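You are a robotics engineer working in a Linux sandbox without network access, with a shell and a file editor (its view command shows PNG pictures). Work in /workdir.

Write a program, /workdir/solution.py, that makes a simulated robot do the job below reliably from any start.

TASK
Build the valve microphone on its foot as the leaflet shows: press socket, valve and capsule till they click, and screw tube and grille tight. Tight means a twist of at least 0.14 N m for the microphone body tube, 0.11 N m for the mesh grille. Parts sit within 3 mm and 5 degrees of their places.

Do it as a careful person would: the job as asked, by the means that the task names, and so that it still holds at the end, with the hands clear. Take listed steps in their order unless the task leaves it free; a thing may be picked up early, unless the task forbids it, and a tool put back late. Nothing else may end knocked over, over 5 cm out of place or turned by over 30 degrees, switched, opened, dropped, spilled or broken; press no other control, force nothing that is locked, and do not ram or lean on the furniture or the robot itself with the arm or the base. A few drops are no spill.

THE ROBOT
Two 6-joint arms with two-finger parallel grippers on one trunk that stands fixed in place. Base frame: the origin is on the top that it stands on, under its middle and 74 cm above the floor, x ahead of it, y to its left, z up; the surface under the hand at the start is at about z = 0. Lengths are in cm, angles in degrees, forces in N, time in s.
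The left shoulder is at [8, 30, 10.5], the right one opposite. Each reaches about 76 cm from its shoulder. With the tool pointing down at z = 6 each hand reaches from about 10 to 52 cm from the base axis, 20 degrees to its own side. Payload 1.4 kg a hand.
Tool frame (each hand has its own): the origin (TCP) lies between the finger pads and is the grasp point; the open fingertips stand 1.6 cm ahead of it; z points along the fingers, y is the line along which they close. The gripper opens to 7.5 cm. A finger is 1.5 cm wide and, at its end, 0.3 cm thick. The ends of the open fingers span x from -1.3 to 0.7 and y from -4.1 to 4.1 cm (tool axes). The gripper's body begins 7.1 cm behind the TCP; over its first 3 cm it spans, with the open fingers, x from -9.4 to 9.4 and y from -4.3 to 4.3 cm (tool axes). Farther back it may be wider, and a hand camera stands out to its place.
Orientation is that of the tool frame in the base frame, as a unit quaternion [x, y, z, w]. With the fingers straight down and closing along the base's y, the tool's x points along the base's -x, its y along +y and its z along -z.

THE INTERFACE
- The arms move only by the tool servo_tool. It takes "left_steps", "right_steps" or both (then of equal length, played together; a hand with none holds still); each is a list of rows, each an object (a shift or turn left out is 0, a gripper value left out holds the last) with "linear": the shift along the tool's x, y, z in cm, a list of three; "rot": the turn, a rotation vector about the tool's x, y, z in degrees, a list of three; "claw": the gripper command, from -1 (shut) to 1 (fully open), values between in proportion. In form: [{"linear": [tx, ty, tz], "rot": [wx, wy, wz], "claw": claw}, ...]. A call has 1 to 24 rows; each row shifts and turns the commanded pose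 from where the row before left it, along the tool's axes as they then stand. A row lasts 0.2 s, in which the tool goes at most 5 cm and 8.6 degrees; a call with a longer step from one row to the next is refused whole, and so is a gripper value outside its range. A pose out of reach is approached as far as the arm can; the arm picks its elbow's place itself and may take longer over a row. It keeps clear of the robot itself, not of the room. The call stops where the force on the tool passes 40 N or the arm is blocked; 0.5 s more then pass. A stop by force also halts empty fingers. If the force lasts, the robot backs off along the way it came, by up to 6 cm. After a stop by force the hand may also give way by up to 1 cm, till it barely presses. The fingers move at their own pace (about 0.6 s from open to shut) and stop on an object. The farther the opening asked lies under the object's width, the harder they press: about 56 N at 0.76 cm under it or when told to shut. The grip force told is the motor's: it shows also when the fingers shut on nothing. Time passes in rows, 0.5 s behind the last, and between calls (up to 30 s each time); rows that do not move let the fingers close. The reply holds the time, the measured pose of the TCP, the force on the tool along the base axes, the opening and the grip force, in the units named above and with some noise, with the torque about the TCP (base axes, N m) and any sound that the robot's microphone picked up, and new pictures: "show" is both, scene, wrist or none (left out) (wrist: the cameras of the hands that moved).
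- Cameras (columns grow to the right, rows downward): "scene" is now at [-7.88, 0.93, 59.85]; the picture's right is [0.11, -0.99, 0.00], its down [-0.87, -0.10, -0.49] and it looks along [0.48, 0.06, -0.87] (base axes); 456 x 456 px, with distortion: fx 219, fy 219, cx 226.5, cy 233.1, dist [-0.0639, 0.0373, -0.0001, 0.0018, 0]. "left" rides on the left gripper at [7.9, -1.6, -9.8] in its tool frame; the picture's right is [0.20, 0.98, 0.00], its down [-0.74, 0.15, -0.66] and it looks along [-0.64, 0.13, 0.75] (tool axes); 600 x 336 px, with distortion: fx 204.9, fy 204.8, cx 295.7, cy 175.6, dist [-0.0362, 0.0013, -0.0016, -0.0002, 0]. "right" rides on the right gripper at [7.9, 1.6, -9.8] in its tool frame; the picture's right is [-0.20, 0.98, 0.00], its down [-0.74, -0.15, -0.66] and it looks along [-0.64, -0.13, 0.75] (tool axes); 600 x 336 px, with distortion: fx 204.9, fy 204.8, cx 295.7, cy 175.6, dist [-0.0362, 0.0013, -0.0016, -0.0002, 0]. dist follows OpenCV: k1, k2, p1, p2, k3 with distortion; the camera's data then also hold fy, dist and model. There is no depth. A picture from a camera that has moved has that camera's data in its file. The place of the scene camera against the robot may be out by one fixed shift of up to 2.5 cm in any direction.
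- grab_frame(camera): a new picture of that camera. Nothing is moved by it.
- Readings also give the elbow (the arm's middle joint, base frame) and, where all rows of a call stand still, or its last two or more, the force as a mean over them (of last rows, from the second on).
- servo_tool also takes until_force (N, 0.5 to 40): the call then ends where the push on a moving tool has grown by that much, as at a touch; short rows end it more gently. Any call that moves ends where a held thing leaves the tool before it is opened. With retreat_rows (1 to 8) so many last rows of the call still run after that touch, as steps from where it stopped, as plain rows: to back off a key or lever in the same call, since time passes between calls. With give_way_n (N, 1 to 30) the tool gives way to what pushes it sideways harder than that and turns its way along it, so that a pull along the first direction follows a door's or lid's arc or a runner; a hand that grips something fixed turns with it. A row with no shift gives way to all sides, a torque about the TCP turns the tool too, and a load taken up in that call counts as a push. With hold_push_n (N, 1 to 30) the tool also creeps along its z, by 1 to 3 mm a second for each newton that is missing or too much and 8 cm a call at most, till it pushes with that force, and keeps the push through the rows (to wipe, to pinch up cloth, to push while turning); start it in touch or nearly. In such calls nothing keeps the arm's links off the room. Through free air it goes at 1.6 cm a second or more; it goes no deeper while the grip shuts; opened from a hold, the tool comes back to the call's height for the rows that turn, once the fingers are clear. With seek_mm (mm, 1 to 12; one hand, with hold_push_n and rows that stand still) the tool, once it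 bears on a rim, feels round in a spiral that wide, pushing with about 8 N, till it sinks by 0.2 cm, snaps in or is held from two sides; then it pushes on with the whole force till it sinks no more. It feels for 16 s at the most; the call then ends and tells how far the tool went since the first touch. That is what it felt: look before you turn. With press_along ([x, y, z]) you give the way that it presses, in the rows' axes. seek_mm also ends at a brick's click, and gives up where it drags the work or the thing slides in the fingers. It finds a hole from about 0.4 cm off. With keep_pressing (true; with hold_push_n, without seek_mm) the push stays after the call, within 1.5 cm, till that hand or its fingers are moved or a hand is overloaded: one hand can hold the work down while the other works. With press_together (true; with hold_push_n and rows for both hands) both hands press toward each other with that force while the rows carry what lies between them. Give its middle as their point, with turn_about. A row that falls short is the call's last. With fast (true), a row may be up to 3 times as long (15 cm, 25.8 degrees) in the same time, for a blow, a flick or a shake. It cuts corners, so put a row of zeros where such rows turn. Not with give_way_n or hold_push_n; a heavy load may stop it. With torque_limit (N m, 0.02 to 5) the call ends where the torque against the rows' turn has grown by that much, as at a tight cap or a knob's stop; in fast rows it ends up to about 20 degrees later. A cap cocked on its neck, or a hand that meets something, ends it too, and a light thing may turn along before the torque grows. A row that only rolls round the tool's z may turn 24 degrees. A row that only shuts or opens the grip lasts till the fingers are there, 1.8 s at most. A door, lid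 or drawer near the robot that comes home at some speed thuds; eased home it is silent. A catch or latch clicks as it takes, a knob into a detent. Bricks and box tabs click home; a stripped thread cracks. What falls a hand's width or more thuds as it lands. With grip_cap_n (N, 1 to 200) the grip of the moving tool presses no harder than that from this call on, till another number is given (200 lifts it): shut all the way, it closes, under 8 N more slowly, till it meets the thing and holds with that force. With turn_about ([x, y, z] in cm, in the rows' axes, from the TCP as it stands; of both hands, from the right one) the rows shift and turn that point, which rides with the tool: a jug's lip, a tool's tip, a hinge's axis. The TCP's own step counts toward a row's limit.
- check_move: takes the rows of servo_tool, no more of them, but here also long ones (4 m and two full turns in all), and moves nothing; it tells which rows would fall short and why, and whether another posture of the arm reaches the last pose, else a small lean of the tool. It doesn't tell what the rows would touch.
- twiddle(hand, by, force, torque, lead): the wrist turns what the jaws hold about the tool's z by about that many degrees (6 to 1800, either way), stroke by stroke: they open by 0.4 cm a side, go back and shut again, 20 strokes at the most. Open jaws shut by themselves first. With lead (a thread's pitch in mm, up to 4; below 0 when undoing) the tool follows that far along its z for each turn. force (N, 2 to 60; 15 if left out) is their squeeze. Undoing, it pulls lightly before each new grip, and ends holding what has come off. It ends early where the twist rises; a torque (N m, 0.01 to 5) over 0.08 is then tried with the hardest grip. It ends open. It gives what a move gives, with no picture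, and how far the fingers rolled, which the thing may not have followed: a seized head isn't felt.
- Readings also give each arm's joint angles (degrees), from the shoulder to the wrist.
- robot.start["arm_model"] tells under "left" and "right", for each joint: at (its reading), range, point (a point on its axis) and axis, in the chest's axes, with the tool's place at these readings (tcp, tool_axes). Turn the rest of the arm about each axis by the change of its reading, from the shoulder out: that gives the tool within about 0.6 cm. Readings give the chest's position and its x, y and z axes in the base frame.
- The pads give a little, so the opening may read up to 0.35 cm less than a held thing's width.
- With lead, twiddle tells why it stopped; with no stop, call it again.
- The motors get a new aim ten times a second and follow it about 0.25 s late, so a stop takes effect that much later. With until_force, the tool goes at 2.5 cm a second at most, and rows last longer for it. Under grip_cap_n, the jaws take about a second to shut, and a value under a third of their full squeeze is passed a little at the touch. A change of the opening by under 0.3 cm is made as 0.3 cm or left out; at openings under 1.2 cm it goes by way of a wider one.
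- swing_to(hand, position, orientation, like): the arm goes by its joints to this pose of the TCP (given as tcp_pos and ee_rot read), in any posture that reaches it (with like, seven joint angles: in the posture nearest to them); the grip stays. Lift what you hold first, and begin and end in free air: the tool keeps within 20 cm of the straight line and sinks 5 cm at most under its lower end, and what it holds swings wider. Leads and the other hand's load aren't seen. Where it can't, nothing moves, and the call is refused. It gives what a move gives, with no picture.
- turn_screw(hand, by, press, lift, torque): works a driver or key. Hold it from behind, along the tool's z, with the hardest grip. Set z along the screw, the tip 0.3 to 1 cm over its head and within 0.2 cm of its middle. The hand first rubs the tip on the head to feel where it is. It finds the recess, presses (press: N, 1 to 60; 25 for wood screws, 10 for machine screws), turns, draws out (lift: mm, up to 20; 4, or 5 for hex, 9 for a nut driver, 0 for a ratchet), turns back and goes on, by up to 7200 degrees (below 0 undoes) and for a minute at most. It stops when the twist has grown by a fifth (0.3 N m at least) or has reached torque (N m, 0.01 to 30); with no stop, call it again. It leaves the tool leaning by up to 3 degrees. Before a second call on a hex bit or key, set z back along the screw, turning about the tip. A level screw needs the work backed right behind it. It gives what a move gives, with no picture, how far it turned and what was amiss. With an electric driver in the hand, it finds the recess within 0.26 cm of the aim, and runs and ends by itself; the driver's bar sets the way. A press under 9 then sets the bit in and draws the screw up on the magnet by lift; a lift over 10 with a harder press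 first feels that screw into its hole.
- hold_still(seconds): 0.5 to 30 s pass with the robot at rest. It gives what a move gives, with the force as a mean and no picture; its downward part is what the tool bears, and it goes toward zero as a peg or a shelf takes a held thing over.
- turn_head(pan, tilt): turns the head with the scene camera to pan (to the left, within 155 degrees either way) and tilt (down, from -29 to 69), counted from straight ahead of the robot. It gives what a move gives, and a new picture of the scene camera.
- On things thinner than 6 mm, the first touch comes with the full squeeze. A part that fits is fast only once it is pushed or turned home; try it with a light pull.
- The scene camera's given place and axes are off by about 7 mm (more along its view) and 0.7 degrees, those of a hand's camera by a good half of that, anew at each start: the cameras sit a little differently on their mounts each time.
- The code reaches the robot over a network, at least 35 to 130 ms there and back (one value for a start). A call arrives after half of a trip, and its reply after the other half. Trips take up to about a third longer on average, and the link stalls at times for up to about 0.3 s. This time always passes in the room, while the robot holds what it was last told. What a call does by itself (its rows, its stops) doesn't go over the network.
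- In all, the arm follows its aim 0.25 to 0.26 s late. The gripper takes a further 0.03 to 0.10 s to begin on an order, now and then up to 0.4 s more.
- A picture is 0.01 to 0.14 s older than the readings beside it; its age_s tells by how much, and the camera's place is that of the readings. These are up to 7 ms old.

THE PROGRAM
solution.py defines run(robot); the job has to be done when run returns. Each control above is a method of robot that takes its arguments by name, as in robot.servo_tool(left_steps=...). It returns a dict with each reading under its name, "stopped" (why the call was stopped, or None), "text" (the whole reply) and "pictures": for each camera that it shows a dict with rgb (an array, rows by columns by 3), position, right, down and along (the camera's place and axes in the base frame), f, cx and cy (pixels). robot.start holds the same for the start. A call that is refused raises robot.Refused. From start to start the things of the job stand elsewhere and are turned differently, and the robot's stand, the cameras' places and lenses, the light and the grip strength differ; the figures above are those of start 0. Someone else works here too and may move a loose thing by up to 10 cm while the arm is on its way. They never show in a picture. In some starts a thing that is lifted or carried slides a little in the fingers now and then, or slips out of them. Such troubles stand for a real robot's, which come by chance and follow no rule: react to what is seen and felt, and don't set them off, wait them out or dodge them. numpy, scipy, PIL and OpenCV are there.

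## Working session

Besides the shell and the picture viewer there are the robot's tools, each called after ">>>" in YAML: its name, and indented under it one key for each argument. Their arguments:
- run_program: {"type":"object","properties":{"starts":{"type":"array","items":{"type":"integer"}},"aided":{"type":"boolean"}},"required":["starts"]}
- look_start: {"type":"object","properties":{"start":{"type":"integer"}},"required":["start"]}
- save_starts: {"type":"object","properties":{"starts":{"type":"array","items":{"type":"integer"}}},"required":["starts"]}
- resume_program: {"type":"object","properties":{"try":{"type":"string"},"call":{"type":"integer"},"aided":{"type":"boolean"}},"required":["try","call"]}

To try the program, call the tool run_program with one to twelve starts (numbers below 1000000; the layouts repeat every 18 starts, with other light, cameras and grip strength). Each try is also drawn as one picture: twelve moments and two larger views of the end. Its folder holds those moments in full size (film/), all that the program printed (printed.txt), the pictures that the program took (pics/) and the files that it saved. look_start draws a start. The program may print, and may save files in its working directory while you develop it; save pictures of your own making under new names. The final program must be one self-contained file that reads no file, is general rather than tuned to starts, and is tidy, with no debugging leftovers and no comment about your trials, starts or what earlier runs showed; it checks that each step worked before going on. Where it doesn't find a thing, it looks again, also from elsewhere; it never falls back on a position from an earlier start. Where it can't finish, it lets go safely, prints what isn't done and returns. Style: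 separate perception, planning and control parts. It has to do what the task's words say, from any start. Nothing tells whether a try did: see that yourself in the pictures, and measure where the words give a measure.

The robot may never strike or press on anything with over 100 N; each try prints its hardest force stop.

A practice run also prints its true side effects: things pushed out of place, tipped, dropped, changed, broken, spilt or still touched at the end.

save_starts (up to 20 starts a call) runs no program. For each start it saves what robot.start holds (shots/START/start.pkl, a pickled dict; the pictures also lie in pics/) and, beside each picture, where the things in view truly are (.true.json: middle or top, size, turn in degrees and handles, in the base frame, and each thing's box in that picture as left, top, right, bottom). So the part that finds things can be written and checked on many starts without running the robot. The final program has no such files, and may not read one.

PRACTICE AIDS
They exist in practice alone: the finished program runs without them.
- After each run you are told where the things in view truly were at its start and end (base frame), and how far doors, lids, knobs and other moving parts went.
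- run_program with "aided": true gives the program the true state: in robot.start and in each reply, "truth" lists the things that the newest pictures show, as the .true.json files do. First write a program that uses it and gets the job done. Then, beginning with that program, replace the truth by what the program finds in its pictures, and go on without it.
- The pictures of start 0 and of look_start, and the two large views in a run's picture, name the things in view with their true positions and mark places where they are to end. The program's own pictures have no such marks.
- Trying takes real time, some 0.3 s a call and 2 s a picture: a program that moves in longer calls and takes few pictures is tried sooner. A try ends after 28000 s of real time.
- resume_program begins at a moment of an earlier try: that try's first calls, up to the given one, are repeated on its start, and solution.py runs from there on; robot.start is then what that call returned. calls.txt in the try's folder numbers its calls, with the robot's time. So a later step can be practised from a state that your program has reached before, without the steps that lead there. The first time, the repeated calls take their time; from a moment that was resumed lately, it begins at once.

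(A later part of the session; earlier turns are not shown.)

```bash
cd /workdir; ls; ls dev; wc -l dev/*.py dev/src/*.py 2>/dev/null; ls runs | tail -20
```

```text
dev
pics
runs
shots
solution.py
start0
ba.py
ba2.py
ba3.py
ba4.py
build.sh
c1.py
c2.py
c3.py
c4.py
c5.py
c6.py
cache
dm.py
ex1.py
ex2.py
ex3.py
ex4.py
ex5.py
ex_base.py
fake.py
fing.npy
fing.py
k1.py
k2.py
k3.py
k4.py
k5.py
k6.py
k7.py
kin.pkl
kin.py
lib.py
mk.py
mont.py
old
p1.py
paint.pkl
par.json
plot.py
seed.py
src
sub.py
t.py
t1.py
t10.py
t11.py
t12.py
t2.py
t3.py
t4.py
t5.py
t6.py
t7.py
t8.py
t9.py
tr.py
v1.py
v2.py
vis0.py
x_1.py
x_2.py
x_3.py
x_full.py
x_survey.py
zdev.py
    83 dev/ba.py
    41 dev/ba2.py
    24 dev/ba3.py
    60 dev/ba4.py
    11 dev/c1.py
    40 dev/c2.py
    18 dev/c3.py
    14 dev/c4.py
    16 dev/c5.py
    15 dev/c6.py
     6 dev/dm.py
    27 dev/ex1.py
    12 dev/ex2.py
    16 dev/ex3.py
    16 dev/ex4.py
    65 dev/ex5.py
    32 dev/ex_base.py
    20 dev/fake.py
    67 dev/fing.py
    23 dev/k1.py
    41 dev/k2.py
    14 dev/k3.py
     7 dev/k4.py
    10 dev/k5.py
    11 dev/k6.py
     9 dev/k7.py
    32 dev/kin.py
    38 dev/lib.py
    12 dev/mk.py
    14 dev/mont.py
    18 dev/p1.py
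    11 dev/plot.py
    26 dev/seed.py
     5 dev/sub.py
    20 dev/t.py
    13 dev/t1.py
    10 dev/t10.py
    15 dev/t11.py
    13 dev/t12.py
    18 dev/t2.py
    21 dev/t3.py
    15 dev/t4.py
    15 dev/t5.py
    12 dev/t6.py
    10 dev/t7.py
     7 dev/t8.py
     8 dev/t9.py
     9 dev/tr.py
     5 dev/v1.py
     7 dev/v2.py
    79 dev/vis0.py
    66 dev/x_1.py
     9 dev/x_2.py
    14 dev/x_3.py
    63 dev/x_full.py
     3 dev/x_survey.py
    49 dev/zdev.py
    13 dev/src/a0_head.py
   113 dev/src/a_geom.py
   148 dev/src/b_solid.py
    51 dev/src/b_things.py
    18 dev/src/b_things2.py
   261 dev/src/c_view.py
   122 dev/src/c_view2.py
   114 dev/src/d_arm.py
   173 dev/src/e_find.py
   292 dev/src/e_scene.py
   124 dev/src/f_plan.py
   224 dev/src/f_plan2.py
   209 dev/src/g_hand.py
   371 dev/src/h_job.py
  3568 total
022_start5
023_start5
024_start20
024_start24
024_start25
024_start26
024_start28
024_start30
024_start31
024_start32
024_start33
024_start34
025_start0
025_start10
026_start1
026_start15
026_start2
026_start3
026_start6
026_start8
```

```bash
cd /workdir/dev/src; cat a0_head.py a_geom.py b_solid.py b_things.py b_things2.py
```

```text
"""Builds the valve microphone on its foot."""

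import collections
import contextlib
import copy
import itertools

import cv2
import numpy as np
from scipy import ndimage
from scipy.spatial import ConvexHull
from scipy.spatial.transform import Rotation

# ======================================================================================================
# Geometry: poses are 4 x 4 matrices, lengths are in cm and angles in degrees
# ======================================================================================================

X, Y, Z = np.eye(3)
DOWN = np.diag([-1.0, 1.0, -1.0])


def unit(v):
    v = np.asarray(v, float)
    return v / np.maximum(np.linalg.norm(v, axis=-1, keepdims=True), 1e-12)


def norm(v):
    return np.linalg.norm(v, axis=-1)


def rot(vector):
    """The rotation matrix of a rotation vector."""
    return Rotation.from_rotvec(np.asarray(vector, float), degrees=True).as_matrix()


def rotvec(matrix):
    return Rotation.from_matrix(matrix).as_rotvec(degrees=True)


def nearest_rotation(matrix):
    u, _, vt = np.linalg.svd(matrix)
    return u @ vt


def pose(position=(0, 0, 0), rotation=None):
    out = np.eye(4)
    out[:3, 3] = position
    if rotation is not None:
        out[:3, :3] = rotation
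    return out


def inv(T):
    return pose(-T[:3, :3].T @ T[:3, 3], T[:3, :3].T)


def apply(T, points):
    return np.asarray(points, float) @ T[:3, :3].T + T[:3, 3]


def carried(poses, points):
    """The points as each of the poses carries them."""
    return points @ poses[:, :3, :3].transpose(0, 2, 1) + poses[:, None, :3, 3]


def shifted(T, shift):
    return pose(T[:3, 3] + shift, T[:3, :3])


def nudged(T, twist):
    """T shifted by twist[:3] and turned about its own origin by twist[3:], both along the outer axes."""
    return pose(T[:3, 3] + twist[:3], rot(twist[3:]) @ T[:3, :3])


def difference(T, reference):
    """The twist that nudges the reference into T."""
    return np.r_[T[:3, 3] - reference[:3, 3], rotvec(T[:3, :3] @ reference[:3, :3].T)]


def turned_about(T, point, vector):
    R = rot(vector)
    return pose(point + R @ (T[:3, 3] - point), R @ T[:3, :3])


def angle_between(a, b):
    return float(np.degrees(np.arccos(np.clip(unit(a) @ unit(b), -1, 1))))


def turn_between(a, b):
    """The smallest rotation vector that takes direction a to direction b."""
    axis = np.cross(a, b)
    if norm(axis) < 1e-9:
        axis = np.cross(a, X if abs(a[0]) < 0.9 else Y)
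    return unit(axis) * angle_between(a, b)


def along(position, axis):
    """A pose whose z is the given axis."""
    return pose(position, rot(turn_between(Z, unit(axis))))


def heading(angle):
    return np.array([np.cos(np.radians(angle)), np.sin(np.radians(angle)), 0.0])


def bearing(v):
    return float(np.degrees(np.arctan2(v[1], v[0])))


def cross_matrix(a):
    return np.array([[0, -a[2], a[1]], [a[2], 0, -a[0]], [-a[1], a[0], 0.0]])


def cylinder_distance(points, base, axis, radius, length):
    """Signed distance from a solid cylinder."""
    offset = points - base
    height = offset @ axis
    radial = np.sqrt(np.maximum((offset * offset).sum(-1) - height * height, 0)) - radius
    axial = np.abs(height - length / 2) - length / 2
    return np.hypot(np.maximum(radial, 0), np.maximum(axial, 0)) + np.minimum(np.maximum(radial, axial), 0)


def box_distance(points, T, half):
    outside = np.abs((points - T[:3, 3]) @ T[:3, :3]) - half
    return norm(np.maximum(outside, 0)) + np.minimum(outside.max(-1), 0)

# ======================================================================================================
# Shapes
# ======================================================================================================


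class Solid:
    """A turned part. Its outline runs from the axis at the bottom, round the outside, to the axis at the top.

    A row holds a corner's radius and height, how plainly that corner shows as an edge, and the paint from there on.
    """

    def __init__(self, *outline, inside=None):
        self.inside = inside
        self.corners = np.array([row[:2] for row in outline], float)
        self.plain = np.array([row[2] for row in outline], float)
        self.paints = [row[3] for row in outline[:-1]]
        self.colours = sorted(set(self.paints) - {None})
        self.runs = np.diff(self.corners, axis=0)
        self.normals = unit(self.runs[:, ::-1] * [1, -1])
        self.sides = np.vstack([self.normals[:1], self.normals, self.normals[-1:]])
        self.radius, self.length = self.corners.max(0)
        self.bulk = []
        for (r0, low), (r1, high) in zip(self.corners, self.corners[1:]):
            if high > low and self.bulk and 0 <= self.bulk[-1][0] - max(r0, r1) < 0.3:
                self.bulk[-1][2] = high
            elif high > low:
                self.bulk.append([max(r0, r1), low, high])

    @staticmethod
    def _spun(flat, angles):
        return np.column_stack([flat[:, 0] * np.cos(angles), flat[:, 0] * np.sin(angles), flat[:, 1]])

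    def _counts(self, spacing):
        return np.ceil(2 * np.pi * self.corners[:, 0] / spacing).astype(int)

    def _along_outline(self, spacing):
        counts = np.ceil(norm(self.runs) / spacing).astype(int)
        index = np.repeat(np.arange(len(counts)), counts)
        share = np.concatenate([(np.arange(n) + 0.5) / n for n in counts])
        return index, self.corners[index] + share[:, None] * self.runs[index], (norm(self.runs) / counts)[index]

    def edges(self, eye, spacing):
        """Points, tangents and weights of the creases and outlines seen from the eye, in own axes."""
        index = np.repeat(np.arange(len(self.corners)), self._counts(spacing))
        angles = np.concatenate([np.arange(n) * 2 * np.pi / max(n, 1) for n in self._counts(spacing)])
        creases = self._spun(self.corners[index], angles)
        facing = [(self._spun(self.sides[index + k], angles) * (eye - creases)).sum(1) for k in (0, 1)]
        plain = np.where(facing[0] * facing[1] < 0, 1.0, self.plain[index])
        index, angles, creases, plain = (a[plain > 0] for a in (index, angles, creases, plain))
        crease_normals = self._spun(unit(self.sides[index] + self.sides[index + 1]), angles)
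        crease_tangents = np.column_stack([-np.sin(angles), np.cos(angles), 0 * angles])
        run, flat, lengths = self._along_outline(spacing)
        normal = self.normals[run]
        with np.errstate(divide="ignore", invalid="ignore"):
            cosine = ((flat - [0, eye[2]]) * normal).sum(1) / (normal[:, 0] * norm(eye[:2]))
        grazed = np.tile(np.flatnonzero((np.abs(cosine) < 1) & (normal[:, 0] > 0)), 2)
        turn = np.arctan2(eye[1], eye[0]) + np.arccos(cosine[grazed]) * np.repeat([1, -1], len(grazed) // 2)
        limbs, limb_normals = self._spun(flat[grazed], turn), self._spun(normal[grazed], turn)
        points, normals = np.vstack([creases, limbs]), np.vstack([crease_normals, limb_normals])
        tangents = np.vstack([crease_tangents, unit(np.cross(limb_normals, limbs - eye))])
        weights = np.r_[plain, lengths[grazed] / spacing]
        seen = ~self.hides(points + 0.02 * normals, eye)
        found = points[seen], tangents[seen], weights[seen]
        if self.inside:
            return tuple(np.concatenate(pair) for pair in zip(found, self.inside.edges(eye, 1.5 * spacing)))
        return found

    def cast(self, origins, directions):
        """How far along each ray the surface is first met, and on which run of the outline."""
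        across, up = self.normals.T
        p, d = origins[..., None], directions[..., None]
        level = (self.corners[:-1] * self.normals).sum(1) - up * p[..., 2, :]
        a = across ** 2 * (d[..., 0, :] ** 2 + d[..., 1, :] ** 2) - (up * d[..., 2, :]) ** 2
        b = across ** 2 * (p[..., 0, :] * d[..., 0, :] + p[..., 1, :] * d[..., 1, :]) + up * d[..., 2, :] * level
        c = across ** 2 * (p[..., 0, :] ** 2 + p[..., 1, :] ** 2) - level ** 2
        square = b * b - a * c
        a = np.where(np.abs(a) < 1e-12, 1e-12, a)
        nearest = np.full(square.shape, np.inf)
        for sign in (1, -1):
            t = (-b + sign * np.sqrt(np.maximum(square, 0))) / a
            r = np.hypot(p[..., 0, :] + t * d[..., 0, :], p[..., 1, :] + t * d[..., 1, :]) - self.corners[:-1, 0]
            z = p[..., 2, :] + t * d[..., 2, :] - self.corners[:-1, 1]
            share = (r * self.runs[:, 0] + z * self.runs[:, 1]) / (self.runs ** 2).sum(1)
            met = (t > 0) & (share >= 0) & (share <= 1) & (np.abs(r * across + z * up) < 1e-3)
            nearest = np.where(met, np.minimum(nearest, t), nearest)
        return nearest.min(-1), nearest.argmin(-1)

    def hides(self, points, eye):
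        """Which of the points this solid hides from the eye, all in its own axes."""
        towards, middle = unit(eye - points), Z * self.length / 2
        near = norm(np.cross(middle - points, towards)) < np.hypot(self.radius, self.length / 2)
        hidden = np.zeros(len(points), bool)
        hidden[near] = self.cast(points[near], towards[near])[0] < norm(eye - points[near])
        return hidden

    def skin(self, spacing):
        """Points spread over the surface: the points, their normals, their runs and the area that each stands for."""
        run, flat, lengths = self._along_outline(spacing)
        counts = np.ceil(2 * np.pi * flat[:, 0] / spacing).astype(int)
        index = np.repeat(np.arange(len(run)), counts)
        angles = np.concatenate([(np.arange(n) + k % 2 / 2) * 2 * np.pi / n for k, n in enumerate(counts)])
        areas = (2 * np.pi * flat[:, 0] * lengths / counts)[index]
        return self._spun(flat[index], angles), self._spun(self.normals[run[index]], angles), run[index], areas

    def closed(self):
        """The painted outside alone, its open ends covered."""
        rows = [(*corner, 0, paint) for corner, paint in zip(self.corners, self.paints) if paint]
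        last = self.corners[self.paints.index(rows[0][3]) + len(rows)]
        rows = [(0, rows[0][1], 0, rows[0][3])] * bool(rows[0][0]) + rows + [(*last, 0, rows[-1][3])] * bool(last[0])
        return Solid(*rows, (0, last[1], 0, None))


class Convex:
    """The convex hull of some points."""

    def __init__(self, points):
        self.planes = np.unique(ConvexHull(points).equations.round(6), axis=0)

    def _heights(self, points):
        return points @ self.planes[:, :3].T + self.planes[:, 3]

    def distance(self, points):
        return self._heights(points).max(-1)

    def hides(self, points, eye, margin=0.12):
        start, end = self._heights(eye) - margin, self._heights(points) - margin
        crossing = start / np.where(start == end, 1e-9, start - end)
        enter = np.where(start > 0, np.where(end < 0, crossing, np.inf), 0).max(-1)
        return enter < np.where((start <= 0) & (end > 0), crossing, 1).min(-1)


class Balls:
    def __init__(self, middles, radii):
        self.middles, self.radii = middles, radii

    def distance(self, points):
        squares = (points ** 2).sum(-1)[..., None] - 2 * points @ self.middles.T + (self.middles ** 2).sum(-1)
        return (np.sqrt(np.maximum(squares, 0)) - self.radii).min(-1)

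    def hides(self, points, eye):
        middles = self.middles - eye
        reach = np.clip(unit(points - eye) @ middles.T, 0, norm(points - eye)[:, None])
        gaps = (middles ** 2).sum(1) - 2 * reach * (unit(points - eye) @ middles.T) + reach ** 2
        return (gaps < self.radii ** 2).any(1)


def box(low, high):
    return Convex(np.array(list(itertools.product(*zip(low, high))), float))
BOARD_TOP = 1.1
BOARD_HALF = np.array([12.5, 33.0, 0])
FELT_HALF = np.array([12.16, 32.69, 0])
RING_PLACE = np.array([-4.97, 13.02, BOARD_TOP])
TABLE_HALF = np.array([31.0, 57.0])

# In the board's frame: the lettering on the felt, and the spaces left to the leaflet, to other things and to the parts.
LETTERING = box([-12.2, -8.5, 0], [-10.2, 8.5, 1.2])
LEAFLET = Convex([(x, y, z) for y in (-27, 33) for x, z in ((13.2, 0), (22.8, 27), (60, 27), (60, 0))])
BESIDE_BOARD = box([-13, 34.5, 0], [25, 70, 9])
KIT_HEIGHT = 12
KIT_SPACE = box([-19, -35, 0], [14, 35, KIT_HEIGHT])

RING = Solid((1.0, 0, 0.5, "white"), (1.41, 0, 0.8, "white"), (1.41, 0.5, 1, "white"), (1.0, 0.5, 1, "white"),
             (1.0, 0, 0, None))
SOLIDS = {
    "foot": Solid((0, 0, 0, "iron"), (5.74, 0, 0.6, "iron"), (5.74, 1.12, 0.6, "iron"), (2.33, 1.8, 0.3, "steel"),
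                  (2.33, 2.84, 0.5, "steel"), (1.95, 2.84, 0.7, "brass"), (1.95, 4.08, 1, "brass"),
                  (1.43, 4.08, 1, "brass"), (1.43, 3.05, 0.7, "steel"), (0, 3.05, 0, None)),
    "transformer": Solid((0, 0, 0, "can"), (1.28, 0, 0.5, "can"), (1.28, 0.77, 1, "red"), (1.28, 1.97, 1, "can"),
                         (1.28, 2.63, 0.6, "can"), (1.2, 2.79, 0.8, "can"), (0, 2.79, 0, None)),
    "socket": Solid((0, 0, 0, "white"), (1.75, 0, 1, "white"), (1.75, 1.11, 0.6, "white"), (1.3, 1.2, 0.4, "white"),
                    (1.3, 1.76, 1, "white"), (0.85, 1.76, 1, "white"), (0.85, 1.1, 0.3, "white"), (0, 1.1, 0, None)),
    "valve": Solid((0, 0.65, 0, "black"), (1.0, 0.65, 1, "glass"), (1.0, 4.15, 0, "glass"), (0.95, 4.3, 0.5, "mirror"),
                   (0.8, 4.6, 0, "mirror"), (0.3, 4.87, 0, "mirror"), (0, 4.9, 0, None),
                   inside=Solid((0, 1.13, 0, None), (0.97, 1.13, 0.7, None), (0.59, 1.14, 0.5, None),
                                (0.59, 3.8, 0, None), (0.97, 3.81, 0.7, None), (0, 3.82, 0, None))),
    "tube": Solid((1.37, 9.3, 0, None), (2.18, 9.3, 0, None), (2.18, 0, 0.7, "satin"), (2.35, 0, 1, "satin"),
                  (2.35, 1.21, 1, "band"), (2.35, 1.69, 1, "satin"), (2.35, 9.54, 1, "brass"), (1.97, 9.54, 0.6, "brass"),
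                  (1.97, 10.28, 0.8, "brass"), (1.37, 10.28, 1, "brass"), (1.37, 9.3, 0, None)),
    "capsule": Solid((0, 0, 0, "black"), (1.25, 0, 1, "black"), (1.25, 0.87, 0, "brass"), (1.62, 0.87, 1, "brass"),
                     (1.62, 2.12, 0.7, "brass"), (1.56, 2.22, 0.3, "brass"), (1.25, 2.22, 1, "brass"),
                     (0, 2.22, 0, None)),
    "grille": Solid((0, 0, 0, "steel"), (2.34, 0, 0.5, "steel"), (2.33, 1.2, 0.5, "steel"), (2.31, 3.6, 0.6, "steel"),
                    (2.22, 4.0, 0, "steel"), (1.87, 4.45, 0, "steel"), (1.44, 4.68, 0, "steel"), (0, 4.73, 0, None)),
    "foam": Solid((0, 0, 0, "orange"), (2.88, 0, 1, "orange"), (2.88, 4.27, 0, "orange"), (2.26, 5.08, 0, "orange"),
                  (1.47, 5.43, 0, "orange"), (0, 5.5, 0, None)),
}

# A finger in the tool's axes, y counted outward from its pad: its outline as the hand's camera sees it, and its bulk.
FINGER_OUTLINE = np.array([(0.67, 2.41, -5.29), (0.73, 2.1, -4.61), (0.72, 0.69, -1.18), (0.7, 0.44, 0.3),
                           (0.68, 0.24, 1.53), (0.66, 0, 1.59), (-0.41, 0, 1.65), (-1.21, 0, 0.8), (-1.86, 0, 0),
                           (-2.53, 0, -1), (-3.23, 0, -2), (-4.06, 0, -3.2)])
FINGER_POINTS = np.array([(x, y, z) for z, back, thick in (
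    (1.6, -0.5, 0.3), (0.8, -1.25, 0.4), (0, -1.9, 0.5), (-1.2, -2.8, 0.75), (-2.2, -3.6, 1.15), (-3.2, -4.6, 1.55),
    (-4.4, -6.6, 2.1), (-5.4, -9.0, 2.45), (-7.2, -9.4, 2.5))
    for x in np.linspace(back, 0.7, int((0.7 - back) / 1.7) + 2) for y in (0, thick)])
HAND_BALLS = np.array([(x, y, -8.3, 1.4) for x in (-8, -5.6, -3.2, -0.7) for y in (-3, 0, 3)]
                      + [(-4.4, 0, z, 3.1) for z in (-10.5, -13, -15.5, -18)]
                      + [(-8, 0, -11, 1.6), (1, 0, -12, 1.0), (3.5, 0, -12, 1.0), (6, 0, -11.8, 1.2)])
CAMERA_BALL = np.array([8.5, -1.6, -10.5, 2.2])
# How the parts go on, in the leaflet's order. Heights are those of a part's underside over the foot's.
#   mouths: where it meets what is built, and how closely it has to be aimed there
#   rest, seat: where its own weight takes it, and where it is home
#   hold: where on its axis it is held when it stands and when it lies
#   width, grip: the fingers' opening and force on it; a part with no force is soft and is held by the opening alone
#   press: the most force that it is pressed with; crown: the height and opening at which fingertips can bear on it
#   clicks: whether it clicks home; twist: the torque at which it is tight
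Fit = collections.namedtuple("Fit", "mouths rest seat hold width grip press crown clicks twist",
                             defaults=(0, None, False, 0))
FITS = {
    "transformer": Fit({4.08: 0.05}, 3.17, 3.17, (2.15, 1.9), 2.56, 30, 8, (2.79, 1.0)),
    "socket": Fit({5.97: 0.05}, 5.9, 5.24, (1.15, 0.7), 3.5, 50, 26, (1.76, 1.8), clicks=True),
    "valve": Fit({7.0: 0.05}, 6.7, 6.4, (3.2, 2.8), 2.05, 38, 28, (4.8, 0.9), clicks=True),
    "tube": Fit({11.7: 0.4, 7.0: 0.15, 4.08: 0.05}, 3.79, 3.14, (7.5, 5.8), 4.66, 45, twist=0.14),
    "capsule": Fit({13.42: 0.05}, 12.8, 12.7, (1.85, 1.5), 3.26, 200, 32, (2.22, 2.5), clicks=True),
    "grille": Fit({14.95: 0.2, 13.45: 0.05}, 13.35, 12.73, (2.4, 2.2), 4.66, 40, twist=0.11),
    "foam": Fit({17.45: 0.1}, 13.8, 13.8, (3.5, 3.0), 5.76, 0, 8, (5.5, 1.0)),
}
```

```bash
cd /workdir/dev/src; cat c_view.py c_view2.py d_arm.py
```

```text
# ======================================================================================================
# Perception: fitting known shapes to the edges in pictures
# ======================================================================================================

FIXED = np.zeros((6, 0))


class Guess:
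    """A pose in its parent's frame that may be off. Each column of the spread is a twist of one standard deviation."""

    def __init__(self, local, spread=FIXED, parent=None):
        self.start, self.local, self.spread, self.parent = local, local, spread, parent
        self.steps, self.doubt = np.zeros(spread.shape[1]), np.eye(spread.shape[1])

    @property
    def T(self):
        return self.parent.T @ self.local if self.parent else self.local

    @property
    def covariance(self):
        return self.spread @ self.doubt @ self.spread.T

    def chain(self):
        return [self] + (self.parent.chain() if self.parent else [])

    def twists(self):
        return np.kron(np.eye(2), self.parent.T[:3, :3]) @ self.spread if self.parent else self.spread

    def move_to(self, steps):
        self.steps, self.local = steps, nudged(self.start, self.spread @ steps)


def root_of(covariance):
    values, vectors = np.linalg.eigh(covariance)
    return (vectors * np.sqrt(np.maximum(values, 0)))[:, values > 1e-10]


class View:
    """A picture, its lens, and where its camera was."""

    def __init__(self, picture, guess):
        self.rgb = picture["rgb"]
        self.smooth = cv2.GaussianBlur(self.rgb.astype(np.float32), (0, 0), 0.6)
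        self.size = np.array(self.rgb.shape[1::-1])
        self.focal = np.array([picture["f"], picture.get("fy", picture["f"])], float)
        self.centre = np.array([picture["cx"], picture["cy"]], float)
        self.distortion = np.array(picture.get("dist", np.zeros(5)), float)
        self.guess = guess

    @property
    def T(self):
        return self.guess.T

    @property
    def eye(self):
        return self.T[:3, 3]

    def depth(self, points):
        T = self.T
        return (points - T[:3, 3]) @ T[:3, 2]

    def project(self, points):
        T = self.T
        local = (points - T[:3, 3]) @ T[:3, :3]
        depth = np.maximum(local[..., 2], 1e-3)
        x, y = local[..., 0] / depth, local[..., 1] / depth
        k1, k2, p1, p2, k3 = self.distortion
        square = np.minimum(x * x + y * y, 4.5)
        gain = 1 + square * (k1 + square * (k2 + square * k3))
        bent = [x * gain + 2 * p1 * x * y + p2 * (square + 2 * x * x),
                y * gain + 2 * p2 * x * y + p1 * (square + 2 * y * y)]
        return np.stack(bent, -1) * self.focal + self.centre

    def rays(self, pixels):
        matrix = np.array([[self.focal[0], 0, self.centre[0]], [0, self.focal[1], self.centre[1]], [0, 0, 1]])
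        flat = cv2.undistortPointsIter(np.asarray(pixels, float).reshape(-1, 1, 2), matrix, self.distortion,
                                       None, None, (3, 20, 1e-3)).reshape(-1, 2)
        return unit(np.column_stack([flat, np.ones(len(flat))])) @ self.T[:3, :3].T

    def on_plane(self, pixels, height):
        rays = self.rays(pixels)
        return self.eye + rays * ((height - self.eye[2]) / np.minimum(rays[:, 2:], -1e-3))

    def shows(self, points, border=3):
        pixels = self.project(points)
        return (self.depth(points) > 1) & (pixels > border).all(-1) & (pixels < self.size - 1 - border).all(-1)

    def colours(self, pixels):
        grid = pixels.reshape(len(pixels), -1, 2).astype(np.float32)
        found = cv2.remap(self.smooth, grid, None, cv2.INTER_LINEAR, borderMode=cv2.BORDER_REPLICATE)
        return found.reshape(*pixels.shape[:-1], 3)


def blueness(colours):
    return (colours[..., 2] - colours[..., 0]) / (colours[..., 2] + colours[..., 0] + 10)


def any_step(before, change, after):
    """How plain a step of colour is. A mere change of shade counts less than one of hue."""
    level = (before + after) / 2
    shade = (change * unit(level)).sum(-1)
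    return np.sqrt(np.maximum((change * change).sum(-1) - 0.88 * shade ** 2, 0)) / (norm(level) + 30)


def felt_step(before, change, after):
    """How plainly the blue felt gives way to wood."""
    fits = (blueness(before) > blueness(after) + 0.15) & (blueness(before) > -0.05) & (after[..., 0] > before[..., 0])
    return fits * (change[..., 0] - change[..., 2]) / (norm(before + after) / 2 + 30) / 2


class EdgeSearch:
    """The steps of colour found across the edges of one item in one view, up to some pixels to either side."""

    def __init__(self, view, item, points, tangents, weights, reach):
        self.view, self.item, self.points = view, item, points
        self.pixels = view.project(points)
        forward = unit(view.project(points + 0.02 * tangents) - self.pixels)
        self.normals = forward[:, ::-1] * [-1, 1]
        offsets = np.arange(-reach - 3, reach + 3.1, 0.5)
        lines = self.pixels[:, None] + offsets[:, None] * self.normals[:, None]
        colours = sum(view.colours(lines + k * forward[:, None]) for k in (-1, 0, 1)) / 3
        plain = item.step(colours[:, :-12], colours[:, 7:-5] - colours[:, 5:-7], colours[:, 12:])
        left, middle, right = plain[:, :-2], plain[:, 1:-1], plain[:, 2:]
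        peaks = np.where((middle >= left) & (middle > right), middle, 0)
        places = offsets[7:-7] + 0.25 * (left - right) / np.minimum(left - 2 * middle + right, -1e-9)
        best = np.argsort(-peaks, axis=1)[:, :6]
        self.offsets = np.take_along_axis(places, best, 1).clip(-reach, reach)
        excess = np.maximum(np.take_along_axis(peaks, best, 1) - 0.006, 0)
        self.strengths = excess / (excess + 0.025)
        self.weights = weights
        self.slopes = np.stack([((view.project(points + 1e-3 * e) - self.pixels) * self.normals).sum(1) * 1e3
                                for e in np.eye(3)], 1)

    def jacobian(self, guess):
        twist = np.hstack([self.slopes, np.radians(np.cross(self.points - guess.T[:3, 3], self.slopes))])
        return twist @ guess.twists()

    def matches(self, predicted, blur):
        """For edges expected at these offsets: the offsets of the steps that suit them, and how well they do."""
        suit = self.strengths * np.exp(-0.5 * ((self.offsets - predicted[:, None]) / blur) ** 2)
        total = suit.sum(1)
        return (suit * self.offsets).sum(1) / (total + 1e-9), np.minimum(total, 1)


class Item:
    """A solid at a guessed pose, perhaps squashed."""

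    step = staticmethod(any_step)

    def __init__(self, solid, guess, squash=np.eye(4)):
        self.solid, self.guess, self.squash = solid, guess, squash

    @property
    def T(self):
        return self.guess.T @ self.squash

    @property
    def middle(self):
        return apply(self.T, Z * self.solid.length / 2)

    def edges(self, view):
        T = self.T
        spacing = max(norm(self.middle - view.eye), 6) * 3 / view.focal[0]
        points, tangents, weights = self.solid.edges(apply(np.linalg.inv(T), view.eye), spacing)
        return apply(T, points), tangents @ T[:3, :3].T, weights

    def hides(self, points, eye):
        back = np.linalg.inv(self.T)
        return self.solid.hides(apply(back, points), apply(back, eye))


def search_edges(view, item, blockers, reach):
    points, tangents, weights = item.edges(view)
    seen = view.shows(points)
    for blocker in blockers:
        if blocker is not item and seen.any():
            seen[seen] = ~blocker.hides(points[seen], view.eye)
    return EdgeSearch(view, item, points[seen], tangents[seen], weights[seen], reach) if seen.sum() > 3 else None


def adjust(sightings, reaches):
    """Moves the guessed poses of views and items till the items' edges lie on steps of colour.

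    A sighting is a view, an item and the things that may hide it. Returns each item's support: the mean suit of its
    edges, and how much edge there was to judge by.
    """
    guesses = list({id(g): g for view, item, _ in sightings for g in view.guess.chain() + item.guess.chain()}.values())
    ends = np.cumsum([0] + [len(g.steps) for g in guesses])
    slots = {id(g): slice(a, b) for g, a, b in zip(guesses, ends, ends[1:])}
    support = {item: np.zeros(2) for _, item, _ in sightings}
    for reach in reaches:
        searches = [s for s in (search_edges(*sighting, reach) for sighting in sightings) if s]
        jacobians = []
        for search in searches:
            J = np.zeros((len(search.points), ends[-1]))
            for sign, end in ((1, search.item.guess), (-1, search.view.guess)):
                for guess in end.chain():
                    J[:, slots[id(guess)]] += sign * search.jacobian(guess)
            jacobians.append(J)
        steps, change = np.concatenate([g.steps for g in guesses]), np.zeros(ends[-1])
        for blur in np.geomspace(reach / 2.2, max(reach / 5, 0.6), 5):
            stiffness, pull = np.eye(ends[-1]), -steps
            for search, J in zip(searches, jacobians):
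                target, suit = search.matches(J @ change, blur)
                weighted = J.T * (search.weights * suit / (suit + 0.25) / (1 + 1.6 * blur * blur))
                stiffness, pull = stiffness + weighted @ J, pull + weighted @ target
            change = np.linalg.solve(stiffness, pull)
        doubt = np.linalg.inv(stiffness)
        for guess in guesses:
            slot = slots[id(guess)]
            guess.move_to((steps + change)[slot])
            guess.doubt = doubt[slot, slot]
    for search, J in zip(searches, jacobians):
        support[search.item] += [search.weights @ search.matches(J @ change, 0.7)[1], search.weights.sum()]
    return {item: (total / max(amount, 1), amount) for item, (total, amount) in support.items()}


class Felt:
    """The outline of the kit board's blue top."""

    step = staticmethod(felt_step)

    def __init__(self, guess):
        self.guess = guess
        corners = np.array([[-1, -1, 0], [1, -1, 0], [1, 1, 0], [-1, 1, 0], [-1, -1, 0]]) * FELT_HALF + Z * BOARD_TOP
        sides = [(a, b, int(norm(b - a) / 0.4)) for a, b in zip(corners, corners[1:])]
        self.points = np.vstack([a + (b - a) * (np.arange(n)[:, None] + 0.5) / n for a, b, n in sides])
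        self.tangents = np.vstack([np.tile(unit(b - a), (n, 1)) for a, b, n in sides])

    def edges(self, view):
        points, tangents = apply(self.guess.T, self.points), self.tangents @ self.guess.T[:3, :3].T
        lengths = norm(view.project(points + 0.4 * tangents) - view.project(points))
        return points, tangents, np.minimum(lengths / 3, 1.5)


class Fingers:
    """A gripper as its own camera sees it."""

    step = staticmethod(any_step)

    def __init__(self, guess, width):
        self.guess, self.width = guess, width
        shift = [0, width / 2, 0]
        self.hulls = [Convex((FINGER_POINTS[chosen] + shift) * [1, side, 1]) for side in (1, -1)
                      for chosen in (FINGER_POINTS[:, 2] >= -1.2, FINGER_POINTS[:, 2] <= -1.2)]
        self.hulls.append(box([-9.4, -6.5, -10], [1.0, 6.5, -6.4]))

    def edges(self, view):
        points, tangents = [], []
        for side in (1, -1):
            wire = (FINGER_OUTLINE + [0, self.width / 2, 0]) * [1, side, 1]
            for a, b in zip(wire, wire[1:]):
                count = max(int(norm(b - a) / 0.2), 2)
                points += [a + (b - a) * (k + 0.5) / count for k in range(count)]
                tangents += [unit(b - a)] * count
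        T = self.guess.T
        return apply(T, points), np.array(tangents) @ T[:3, :3].T, np.ones(len(points))

    def hides(self, points, eye):
        back = inv(self.guess.T)
        return np.any([hull.hides(apply(back, points), apply(back, eye)) for hull in self.hulls], axis=0)
# ======================================================================================================
# Perception: telling the parts from the ground by colour
# ======================================================================================================

FELT_COLOUR = np.array([65, 78, 106])

# Each paint is a mix of shades, in a picture balanced on the felt. A shade holds its share, its three tones and their
# standard deviations, all in hundredths.
PAINTS = {
    "felt": [(90, -44, -6, 0, 7, 2, 17), (10, -34, -6, -35, 12, 3, 30)],
    "wood": [(89, 46, 5, 57, 6, 2, 17), (8, 31, 2, 80, 8, 2, 12), (3, 42, 2, 10, 16, 3, 31)],
    "iron": [(86, 5, -3, -34, 5, 2, 24), (14, -14, -6, -75, 12, 2, 41)],
    "steel": [(57, 5, -3, 25, 7, 2, 41), (36, -34, -7, -41, 16, 2, 27), (7, 31, 1, -3, 9, 2, 25)],
    "can": [(70, 1, -2, 26, 7, 2, 36), (18, -22, -11, -44, 15, 5, 25), (12, 7, -29, -58, 15, 7, 22)],
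    "brass": [(31, 79, 17, -9, 13, 4, 40), (29, 109, 26, -45, 10, 4, 47), (26, 131, 35, -54, 13, 4, 31),
              (15, 38, 6, -12, 21, 5, 56)],
    "satin": [(47, 68, 14, 19, 7, 2, 27), (20, 51, 7, -11, 12, 4, 25), (16, 17, 5, -54, 18, 4, 23),
              (12, 37, 10, 78, 14, 4, 23), (6, 126, 23, -102, 21, 9, 27)],
    "red": [(59, 51, -49, -65, 16, 7, 22), (41, 86, -64, -76, 12, 5, 22)],
    "band": [(60, 63, -5, -10, 13, 8, 30), (40, 48, -15, -76, 26, 11, 30)],
    "white": [(89, 13, 1, 57, 7, 2, 26), (11, -5, -2, -9, 9, 2, 23)],
    "black": [(74, -1, -4, -63, 17, 3, 29), (26, 65, 8, -58, 25, 6, 29)],
    "glass": [(78, 2, -1, -8, 8, 2, 23), (22, -14, -3, -18, 9, 2, 21)],
    "mirror": [(75, 1, -5, 0, 14, 4, 29), (25, -37, -6, -31, 13, 2, 19)],
    "orange": [(78, 140, 6, 10, 8, 3, 20), (22, 119, 1, -12, 15, 3, 27)],
    "any": [(100, 30, 0, 0, 70, 25, 80)],
}


def tones_of(colours):
    """How warm, how green and how light the colours are."""
    red, green, blue = np.moveaxis(np.log((colours + 10) / 90), -1, 0)
    return np.array([red - blue, green - (red + blue) / 2, (red + green + blue) / 3], np.float32)


def likelihood(paints, tones):
    total = 0
    for shade in np.array([shade for paint in paints for shade in PAINTS[paint]], np.float32) / 100:
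        squares = sum(((tone - mean) / sigma) ** 2 for tone, mean, sigma in zip(tones, shade[1:4], shade[4:]))
        total = total + shade[0] / shade[4:].prod() * np.exp(-0.5 * np.minimum(squares, 60))
    return total / len(paints)


Weights = collections.namedtuple("Weights", "evidence most seen whole")


class Canvas:
    """A view whose camera is settled, and what each of its pixels should show: felt, wood, a known thing or anything."""

    def __init__(self, view, scene):
        self.view, self.layers = copy.copy(view), {}
        self.view.guess = Guess(view.T)
        pixels = np.stack(np.meshgrid(np.arange(0, view.size[0], 2.0), np.arange(0, view.size[1], 2.0)), -1)
        shape, back = pixels.shape[:2], inv(scene.board)
        self.rays = view.rays(pixels)
        reach = np.minimum((BOARD_TOP - view.eye[2]) / np.minimum(self.rays[:, 2], -1e-3), 150)
        ground = view.eye + self.rays * reach[:, None]
        robot = np.any([blocker.hides(ground, view.eye) for blocker in view.blockers], axis=0)
        self.open = ~ndimage.binary_dilation(robot.reshape(shape))
        on_board = apply(back, ground)
        plain = ~np.any([thing.hides(on_board, apply(back, view.eye), 1.3) for thing in (LEAFLET, BESIDE_BOARD)], axis=0)
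        plain &= scene.on_table(ground) & (reach < 150)
        beyond = (np.abs(on_board) - FELT_HALF)[:, :2].max(1)
        grounds = {"felt": beyond < 0.4, "wood": beyond > -0.4, "steel": LETTERING.distance(on_board) < 0}
        self.grounds = {paint: (where & plain).reshape(shape) for paint, where in grounds.items()}
        colours = view.smooth[::2, ::2][self.grounds["felt"] & self.open]
        colours = colours[blueness(colours) > 0.05]
        self.gain = FELT_COLOUR / (np.median(colours, axis=0) if len(colours) > 100 else FELT_COLOUR)

    def add(self, name, item):
        """Puts in a thing whose place is known."""
        back, solid, eye = np.linalg.inv(item.T), item.solid, self.view.eye
        near = np.flatnonzero(norm(np.cross(self.rays, item.middle - eye)) < np.hypot(solid.radius, solid.length / 2))
        depth = np.full(len(self.rays), np.inf)
        depth[near] = solid.cast(np.tile(apply(back, eye), (len(near), 1)), self.rays[near] @ back[:3, :3].T)[0]
        self.layers[name] = Item(solid, Guess(item.guess.T), item.squash), depth.reshape(self.open.shape)

    def blockers(self, name):
        return self.view.blockers + [item for other, (item, _) in self.layers.items() if other != name]

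    def evidence(self, name, points, paints):
        """For points of the named part: how much better the paints explain their colours than what else would show
        there, how much that could be at the most, and whether they are in sight."""
        view = self.view
        pixels = view.project(points)
        seen = (view.depth(points) > 1) & ((pixels > 1) & (pixels < view.size - 3)).all(-1)
        column, row = np.rint(pixels[seen] / 2).astype(int).T
        colours = view.smooth[tuple(np.rint(pixels[seen]).astype(int).T[::-1])]
        tones, glare = tones_of(colours * self.gain), np.median(colours, axis=1) > 235
        visible, distances = self.open[row, column] & ~glare, norm(points[seen] - view.eye)
        alike = np.zeros(len(row), bool)
        behind = [([paint], where[row, column]) for paint, where in self.grounds.items()]
        for other, (item, depth) in self.layers.items():
            if other != name:
                visible &= distances < depth[row, column]
                behind.append((item.solid.colours, depth[row, column] < np.inf))
                alike |= behind[-1][1]
        ground, known = np.zeros(len(row)), np.zeros(len(row), bool)
        for shown, here in behind:
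            if here.any():
                ground[here] += likelihood(shown, tones[:, here])
                known |= here
        anything = likelihood(["any"], tones)
        odds = np.log((likelihood(paints, tones) + 0.04 * anything) / (ground + np.where(known, 0.2, 1) * anything))
        most = np.select([alike, known], [0.8, 3], 0.6)
        found = np.zeros((3, len(points)))
        found[:, seen] = np.array([odds.clip(np.where(alike, -0.8, -3), most), most, np.ones(len(row))]) * visible
        return found

    def weigh(self, name, poses, spacing):
        """For each pose of the named part, the Weights summed over its face. A near view counts for more."""
        solid = SOLIDS[name].closed()
        points, normals, runs, areas = solid.skin(spacing)
        placed = carried(poses, points)
        facing = (unit(self.view.eye - placed) * (normals @ poses[:, :3, :3].transpose(0, 2, 1))).sum(-1)
        sums = np.zeros((4, len(poses)))
        for paint in solid.colours:
            which, point = np.nonzero((facing > 0.15) & np.array([own == paint for own in solid.paints])[runs])
            weights = facing[which, point] * areas[point]
            sums += [np.bincount(which, weights * values, len(poses))
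                     for values in (*self.evidence(name, placed[which, point], [paint]), 1)]
        return sums * np.minimum(30 / norm(poses[:, :3, 3] - self.view.eye), 2) ** 2
# ======================================================================================================
# Planning: the arms' reach
# ======================================================================================================

MIDDLE_POSTURE = np.array([0.0, 0, 105, 60, 90, 0])
BACKLASH = np.array([0.19, 0.04, 0.02, 0.05, 0.1, 0.11])


class Arm:
    """One arm's joints and links. Its errors (joint zeros, joint gains, base pose, tool pose) are learnt from looks."""

    def __init__(self, model, chest):
        self.real = [i for i, axis in enumerate(model["axis"]) if norm(axis) > 0.5]
        self.home = np.array(model["at"])[self.real]
        self.limits = np.array(model["range"])[self.real]
        self.limits[1:5] = self.limits[1:5].clip([[-26], [-180], [-180], [15]], [[180], [144], [180], [165]])
        self.points = np.array(model["point"])[self.real] + chest
        self.axes = unit(np.array(model["axis"])[self.real])
        self.tool = pose(np.array(model["tcp"]) + chest, nearest_rotation(np.array(model["tool_axes"]).T))
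        self.side = np.sign(self.points[0, 1])
        self.base = self.points[0] * [1, 1, 0]
        self._cross = np.array([cross_matrix(axis) for axis in self.axes])
        shoulder, elbow, wrist, knuckle = self.points[1:5]
        outward = unit(wrist - elbow)
        links = [(1, shoulder + s * (elbow - shoulder), 4.5) for s in np.linspace(0.5, 1, 4)]
        links += [(2, elbow + s * (wrist - elbow) + 2.5 * (1 - s) * np.cross(outward, Y), 5.5 - 1.5 * s)
                  for s in np.linspace(0, 1, 7)]
        links += [(3, (wrist + knuckle) / 2 + [2, 0, 0], 3.2), (3, knuckle + [1.5, 0, 0], 3.5)]
        self._links = [np.array(column) for column in zip(*links)]
        self.set_errors(np.zeros(24))
        root = np.diag(np.r_[0.4, 0.4, 0.4, 2.8, 1.8, 2.8, [0.002] * 6, [0.4] * 3, [0.55] * 3, [0.1] * 3, [0.3] * 3])
        root[12:15, :6] = -self.jacobians(self.home)[1][0, :3] @ root[:6, :6]
        self.covariance = root @ root.T

    def set_errors(self, errors):
        self.errors = errors
        self._base_error = nudged(pose(self.base), errors[12:18]) @ pose(-self.base)
        self._tool = self.tool @ nudged(np.eye(4), errors[18:])

    def error_twists(self, q):
        """The tool's twist for a unit of each error."""
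        tools, J = self.jacobians(q)
        base = np.eye(6)
        base[:3, 3:] = -np.radians(cross_matrix(tools[0, :3, 3] - self.base))
        return np.hstack([J[0], J[0] * (q - MIDDLE_POSTURE), base, np.kron(np.eye(2), tools[0, :3, :3])])

    def _motions(self, q):
        """For each posture and joint, the motion of what follows that joint from the home posture."""
        q = np.atleast_2d(q)
        angles = np.radians(q + self.errors[:6] + self.errors[6:12] * (q - MIDDLE_POSTURE) - self.home)[..., None, None]
        R = np.eye(3) + np.sin(angles) * self._cross + (1 - np.cos(angles)) * (self._cross @ self._cross)
        T = np.tile(np.eye(4), (len(R), 6, 1, 1))
        T[..., :3, :3] = R
        T[..., :3, 3] = self.points - np.einsum("njab,jb->nja", R, self.points)
        T[:, 0] = self._base_error @ T[:, 0]
        for joint in range(1, 6):
            T[:, joint] = T[:, joint - 1] @ T[:, joint]
        return T

    def forward(self, q):
        tools = self._motions(q)[:, 5] @ self._tool
        return tools if np.ndim(q) > 1 else tools[0]

    def jacobians(self, q):
        """The tool's poses and their twists for a degree of each joint."""
        T = self._motions(q)
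        tools = T[:, 5] @ self._tool
        axes = np.einsum("njab,jb->nja", T[..., :3, :3], self.axes)
        points = np.einsum("njab,jb->nja", T[..., :3, :3], self.points) + T[..., :3, 3]
        linear = np.radians(np.cross(axes, tools[:, None, :3, 3] - points))
        return tools, np.concatenate([linear, axes], -1).transpose(0, 2, 1)

    def inverse(self, targets, seed=None):
        """Postures for a stack of tool poses, and the least room to a joint limit (negative if out of reach)."""
        targets = np.asarray(targets).reshape(-1, 4, 4)
        q = np.array(np.broadcast_to(self._seed(targets) if seed is None else seed, (len(targets), 6)))
        scale, misses = np.array([1, 1, 1, 0.25, 0.25, 0.25]), np.ones(len(q))
        for _ in range(30):
            busy = np.flatnonzero(misses > 1e-3)
            if not len(busy):
                break
            tools, J = self.jacobians(q[busy])
            turn = rotvec(targets[busy, :3, :3] @ tools[:, :3, :3].transpose(0, 2, 1))
            error = np.hstack([targets[busy, :3, 3] - tools[:, :3, 3], turn]) * scale
            misses[busy] = np.abs(error).max(1)
            J = J * scale[:, None]
            Jt = J.transpose(0, 2, 1)
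            step = np.linalg.solve(Jt @ J + 2e-4 * np.eye(6), Jt @ error[..., None])[..., 0]
            q[busy] += step * np.minimum(1, 25 / np.abs(step).max(1, keepdims=True).clip(1e-9))
            q[:, 5] = (q[:, 5] + 180) % 360 - 180
            q[:, :5] = q[:, :5].clip(self.limits[:5, 0] - 12, self.limits[:5, 1] + 12)
        return q, np.where(misses < 0.02, self.room(q), -90.0)

    def _seed(self, targets):
        q = np.tile([0.0, 10, 95, 60, 90, 0], (len(targets), 1))
        wrists = targets[:, :3, 3] - 4.4 * targets[:, :3, 0] - 16 * targets[:, :3, 2] - self.base
        q[:, 0] = np.degrees(np.arctan2(wrists[:, 1], wrists[:, 0])) * self.axes[0, 2]
        return q

    def room(self, q):
        return np.minimum(q - self.limits[:, 0], self.limits[:, 1] - q).min(-1)

    def balls(self, q):
        """Balls that cover the links and the gripper's body: middles for each posture, and radii."""
        joints, middles, radii = self._links
        T = self._motions(q)
        links = np.einsum("nkab,kb->nka", T[:, joints, :3, :3], middles) + T[..., :3, 3][:, joints]
        body = np.vstack([HAND_BALLS, CAMERA_BALL * [1, self.side, 1, 1]])
        return np.concatenate([links, carried(T[:, 5] @ self._tool, body[:, :3])], 1), np.r_[radii, body[:, 3]]


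def finger_points(width):
    finger = FINGER_POINTS + [0, width / 2, 0]
    return np.vstack([finger, finger * [1, -1, 1]])
```

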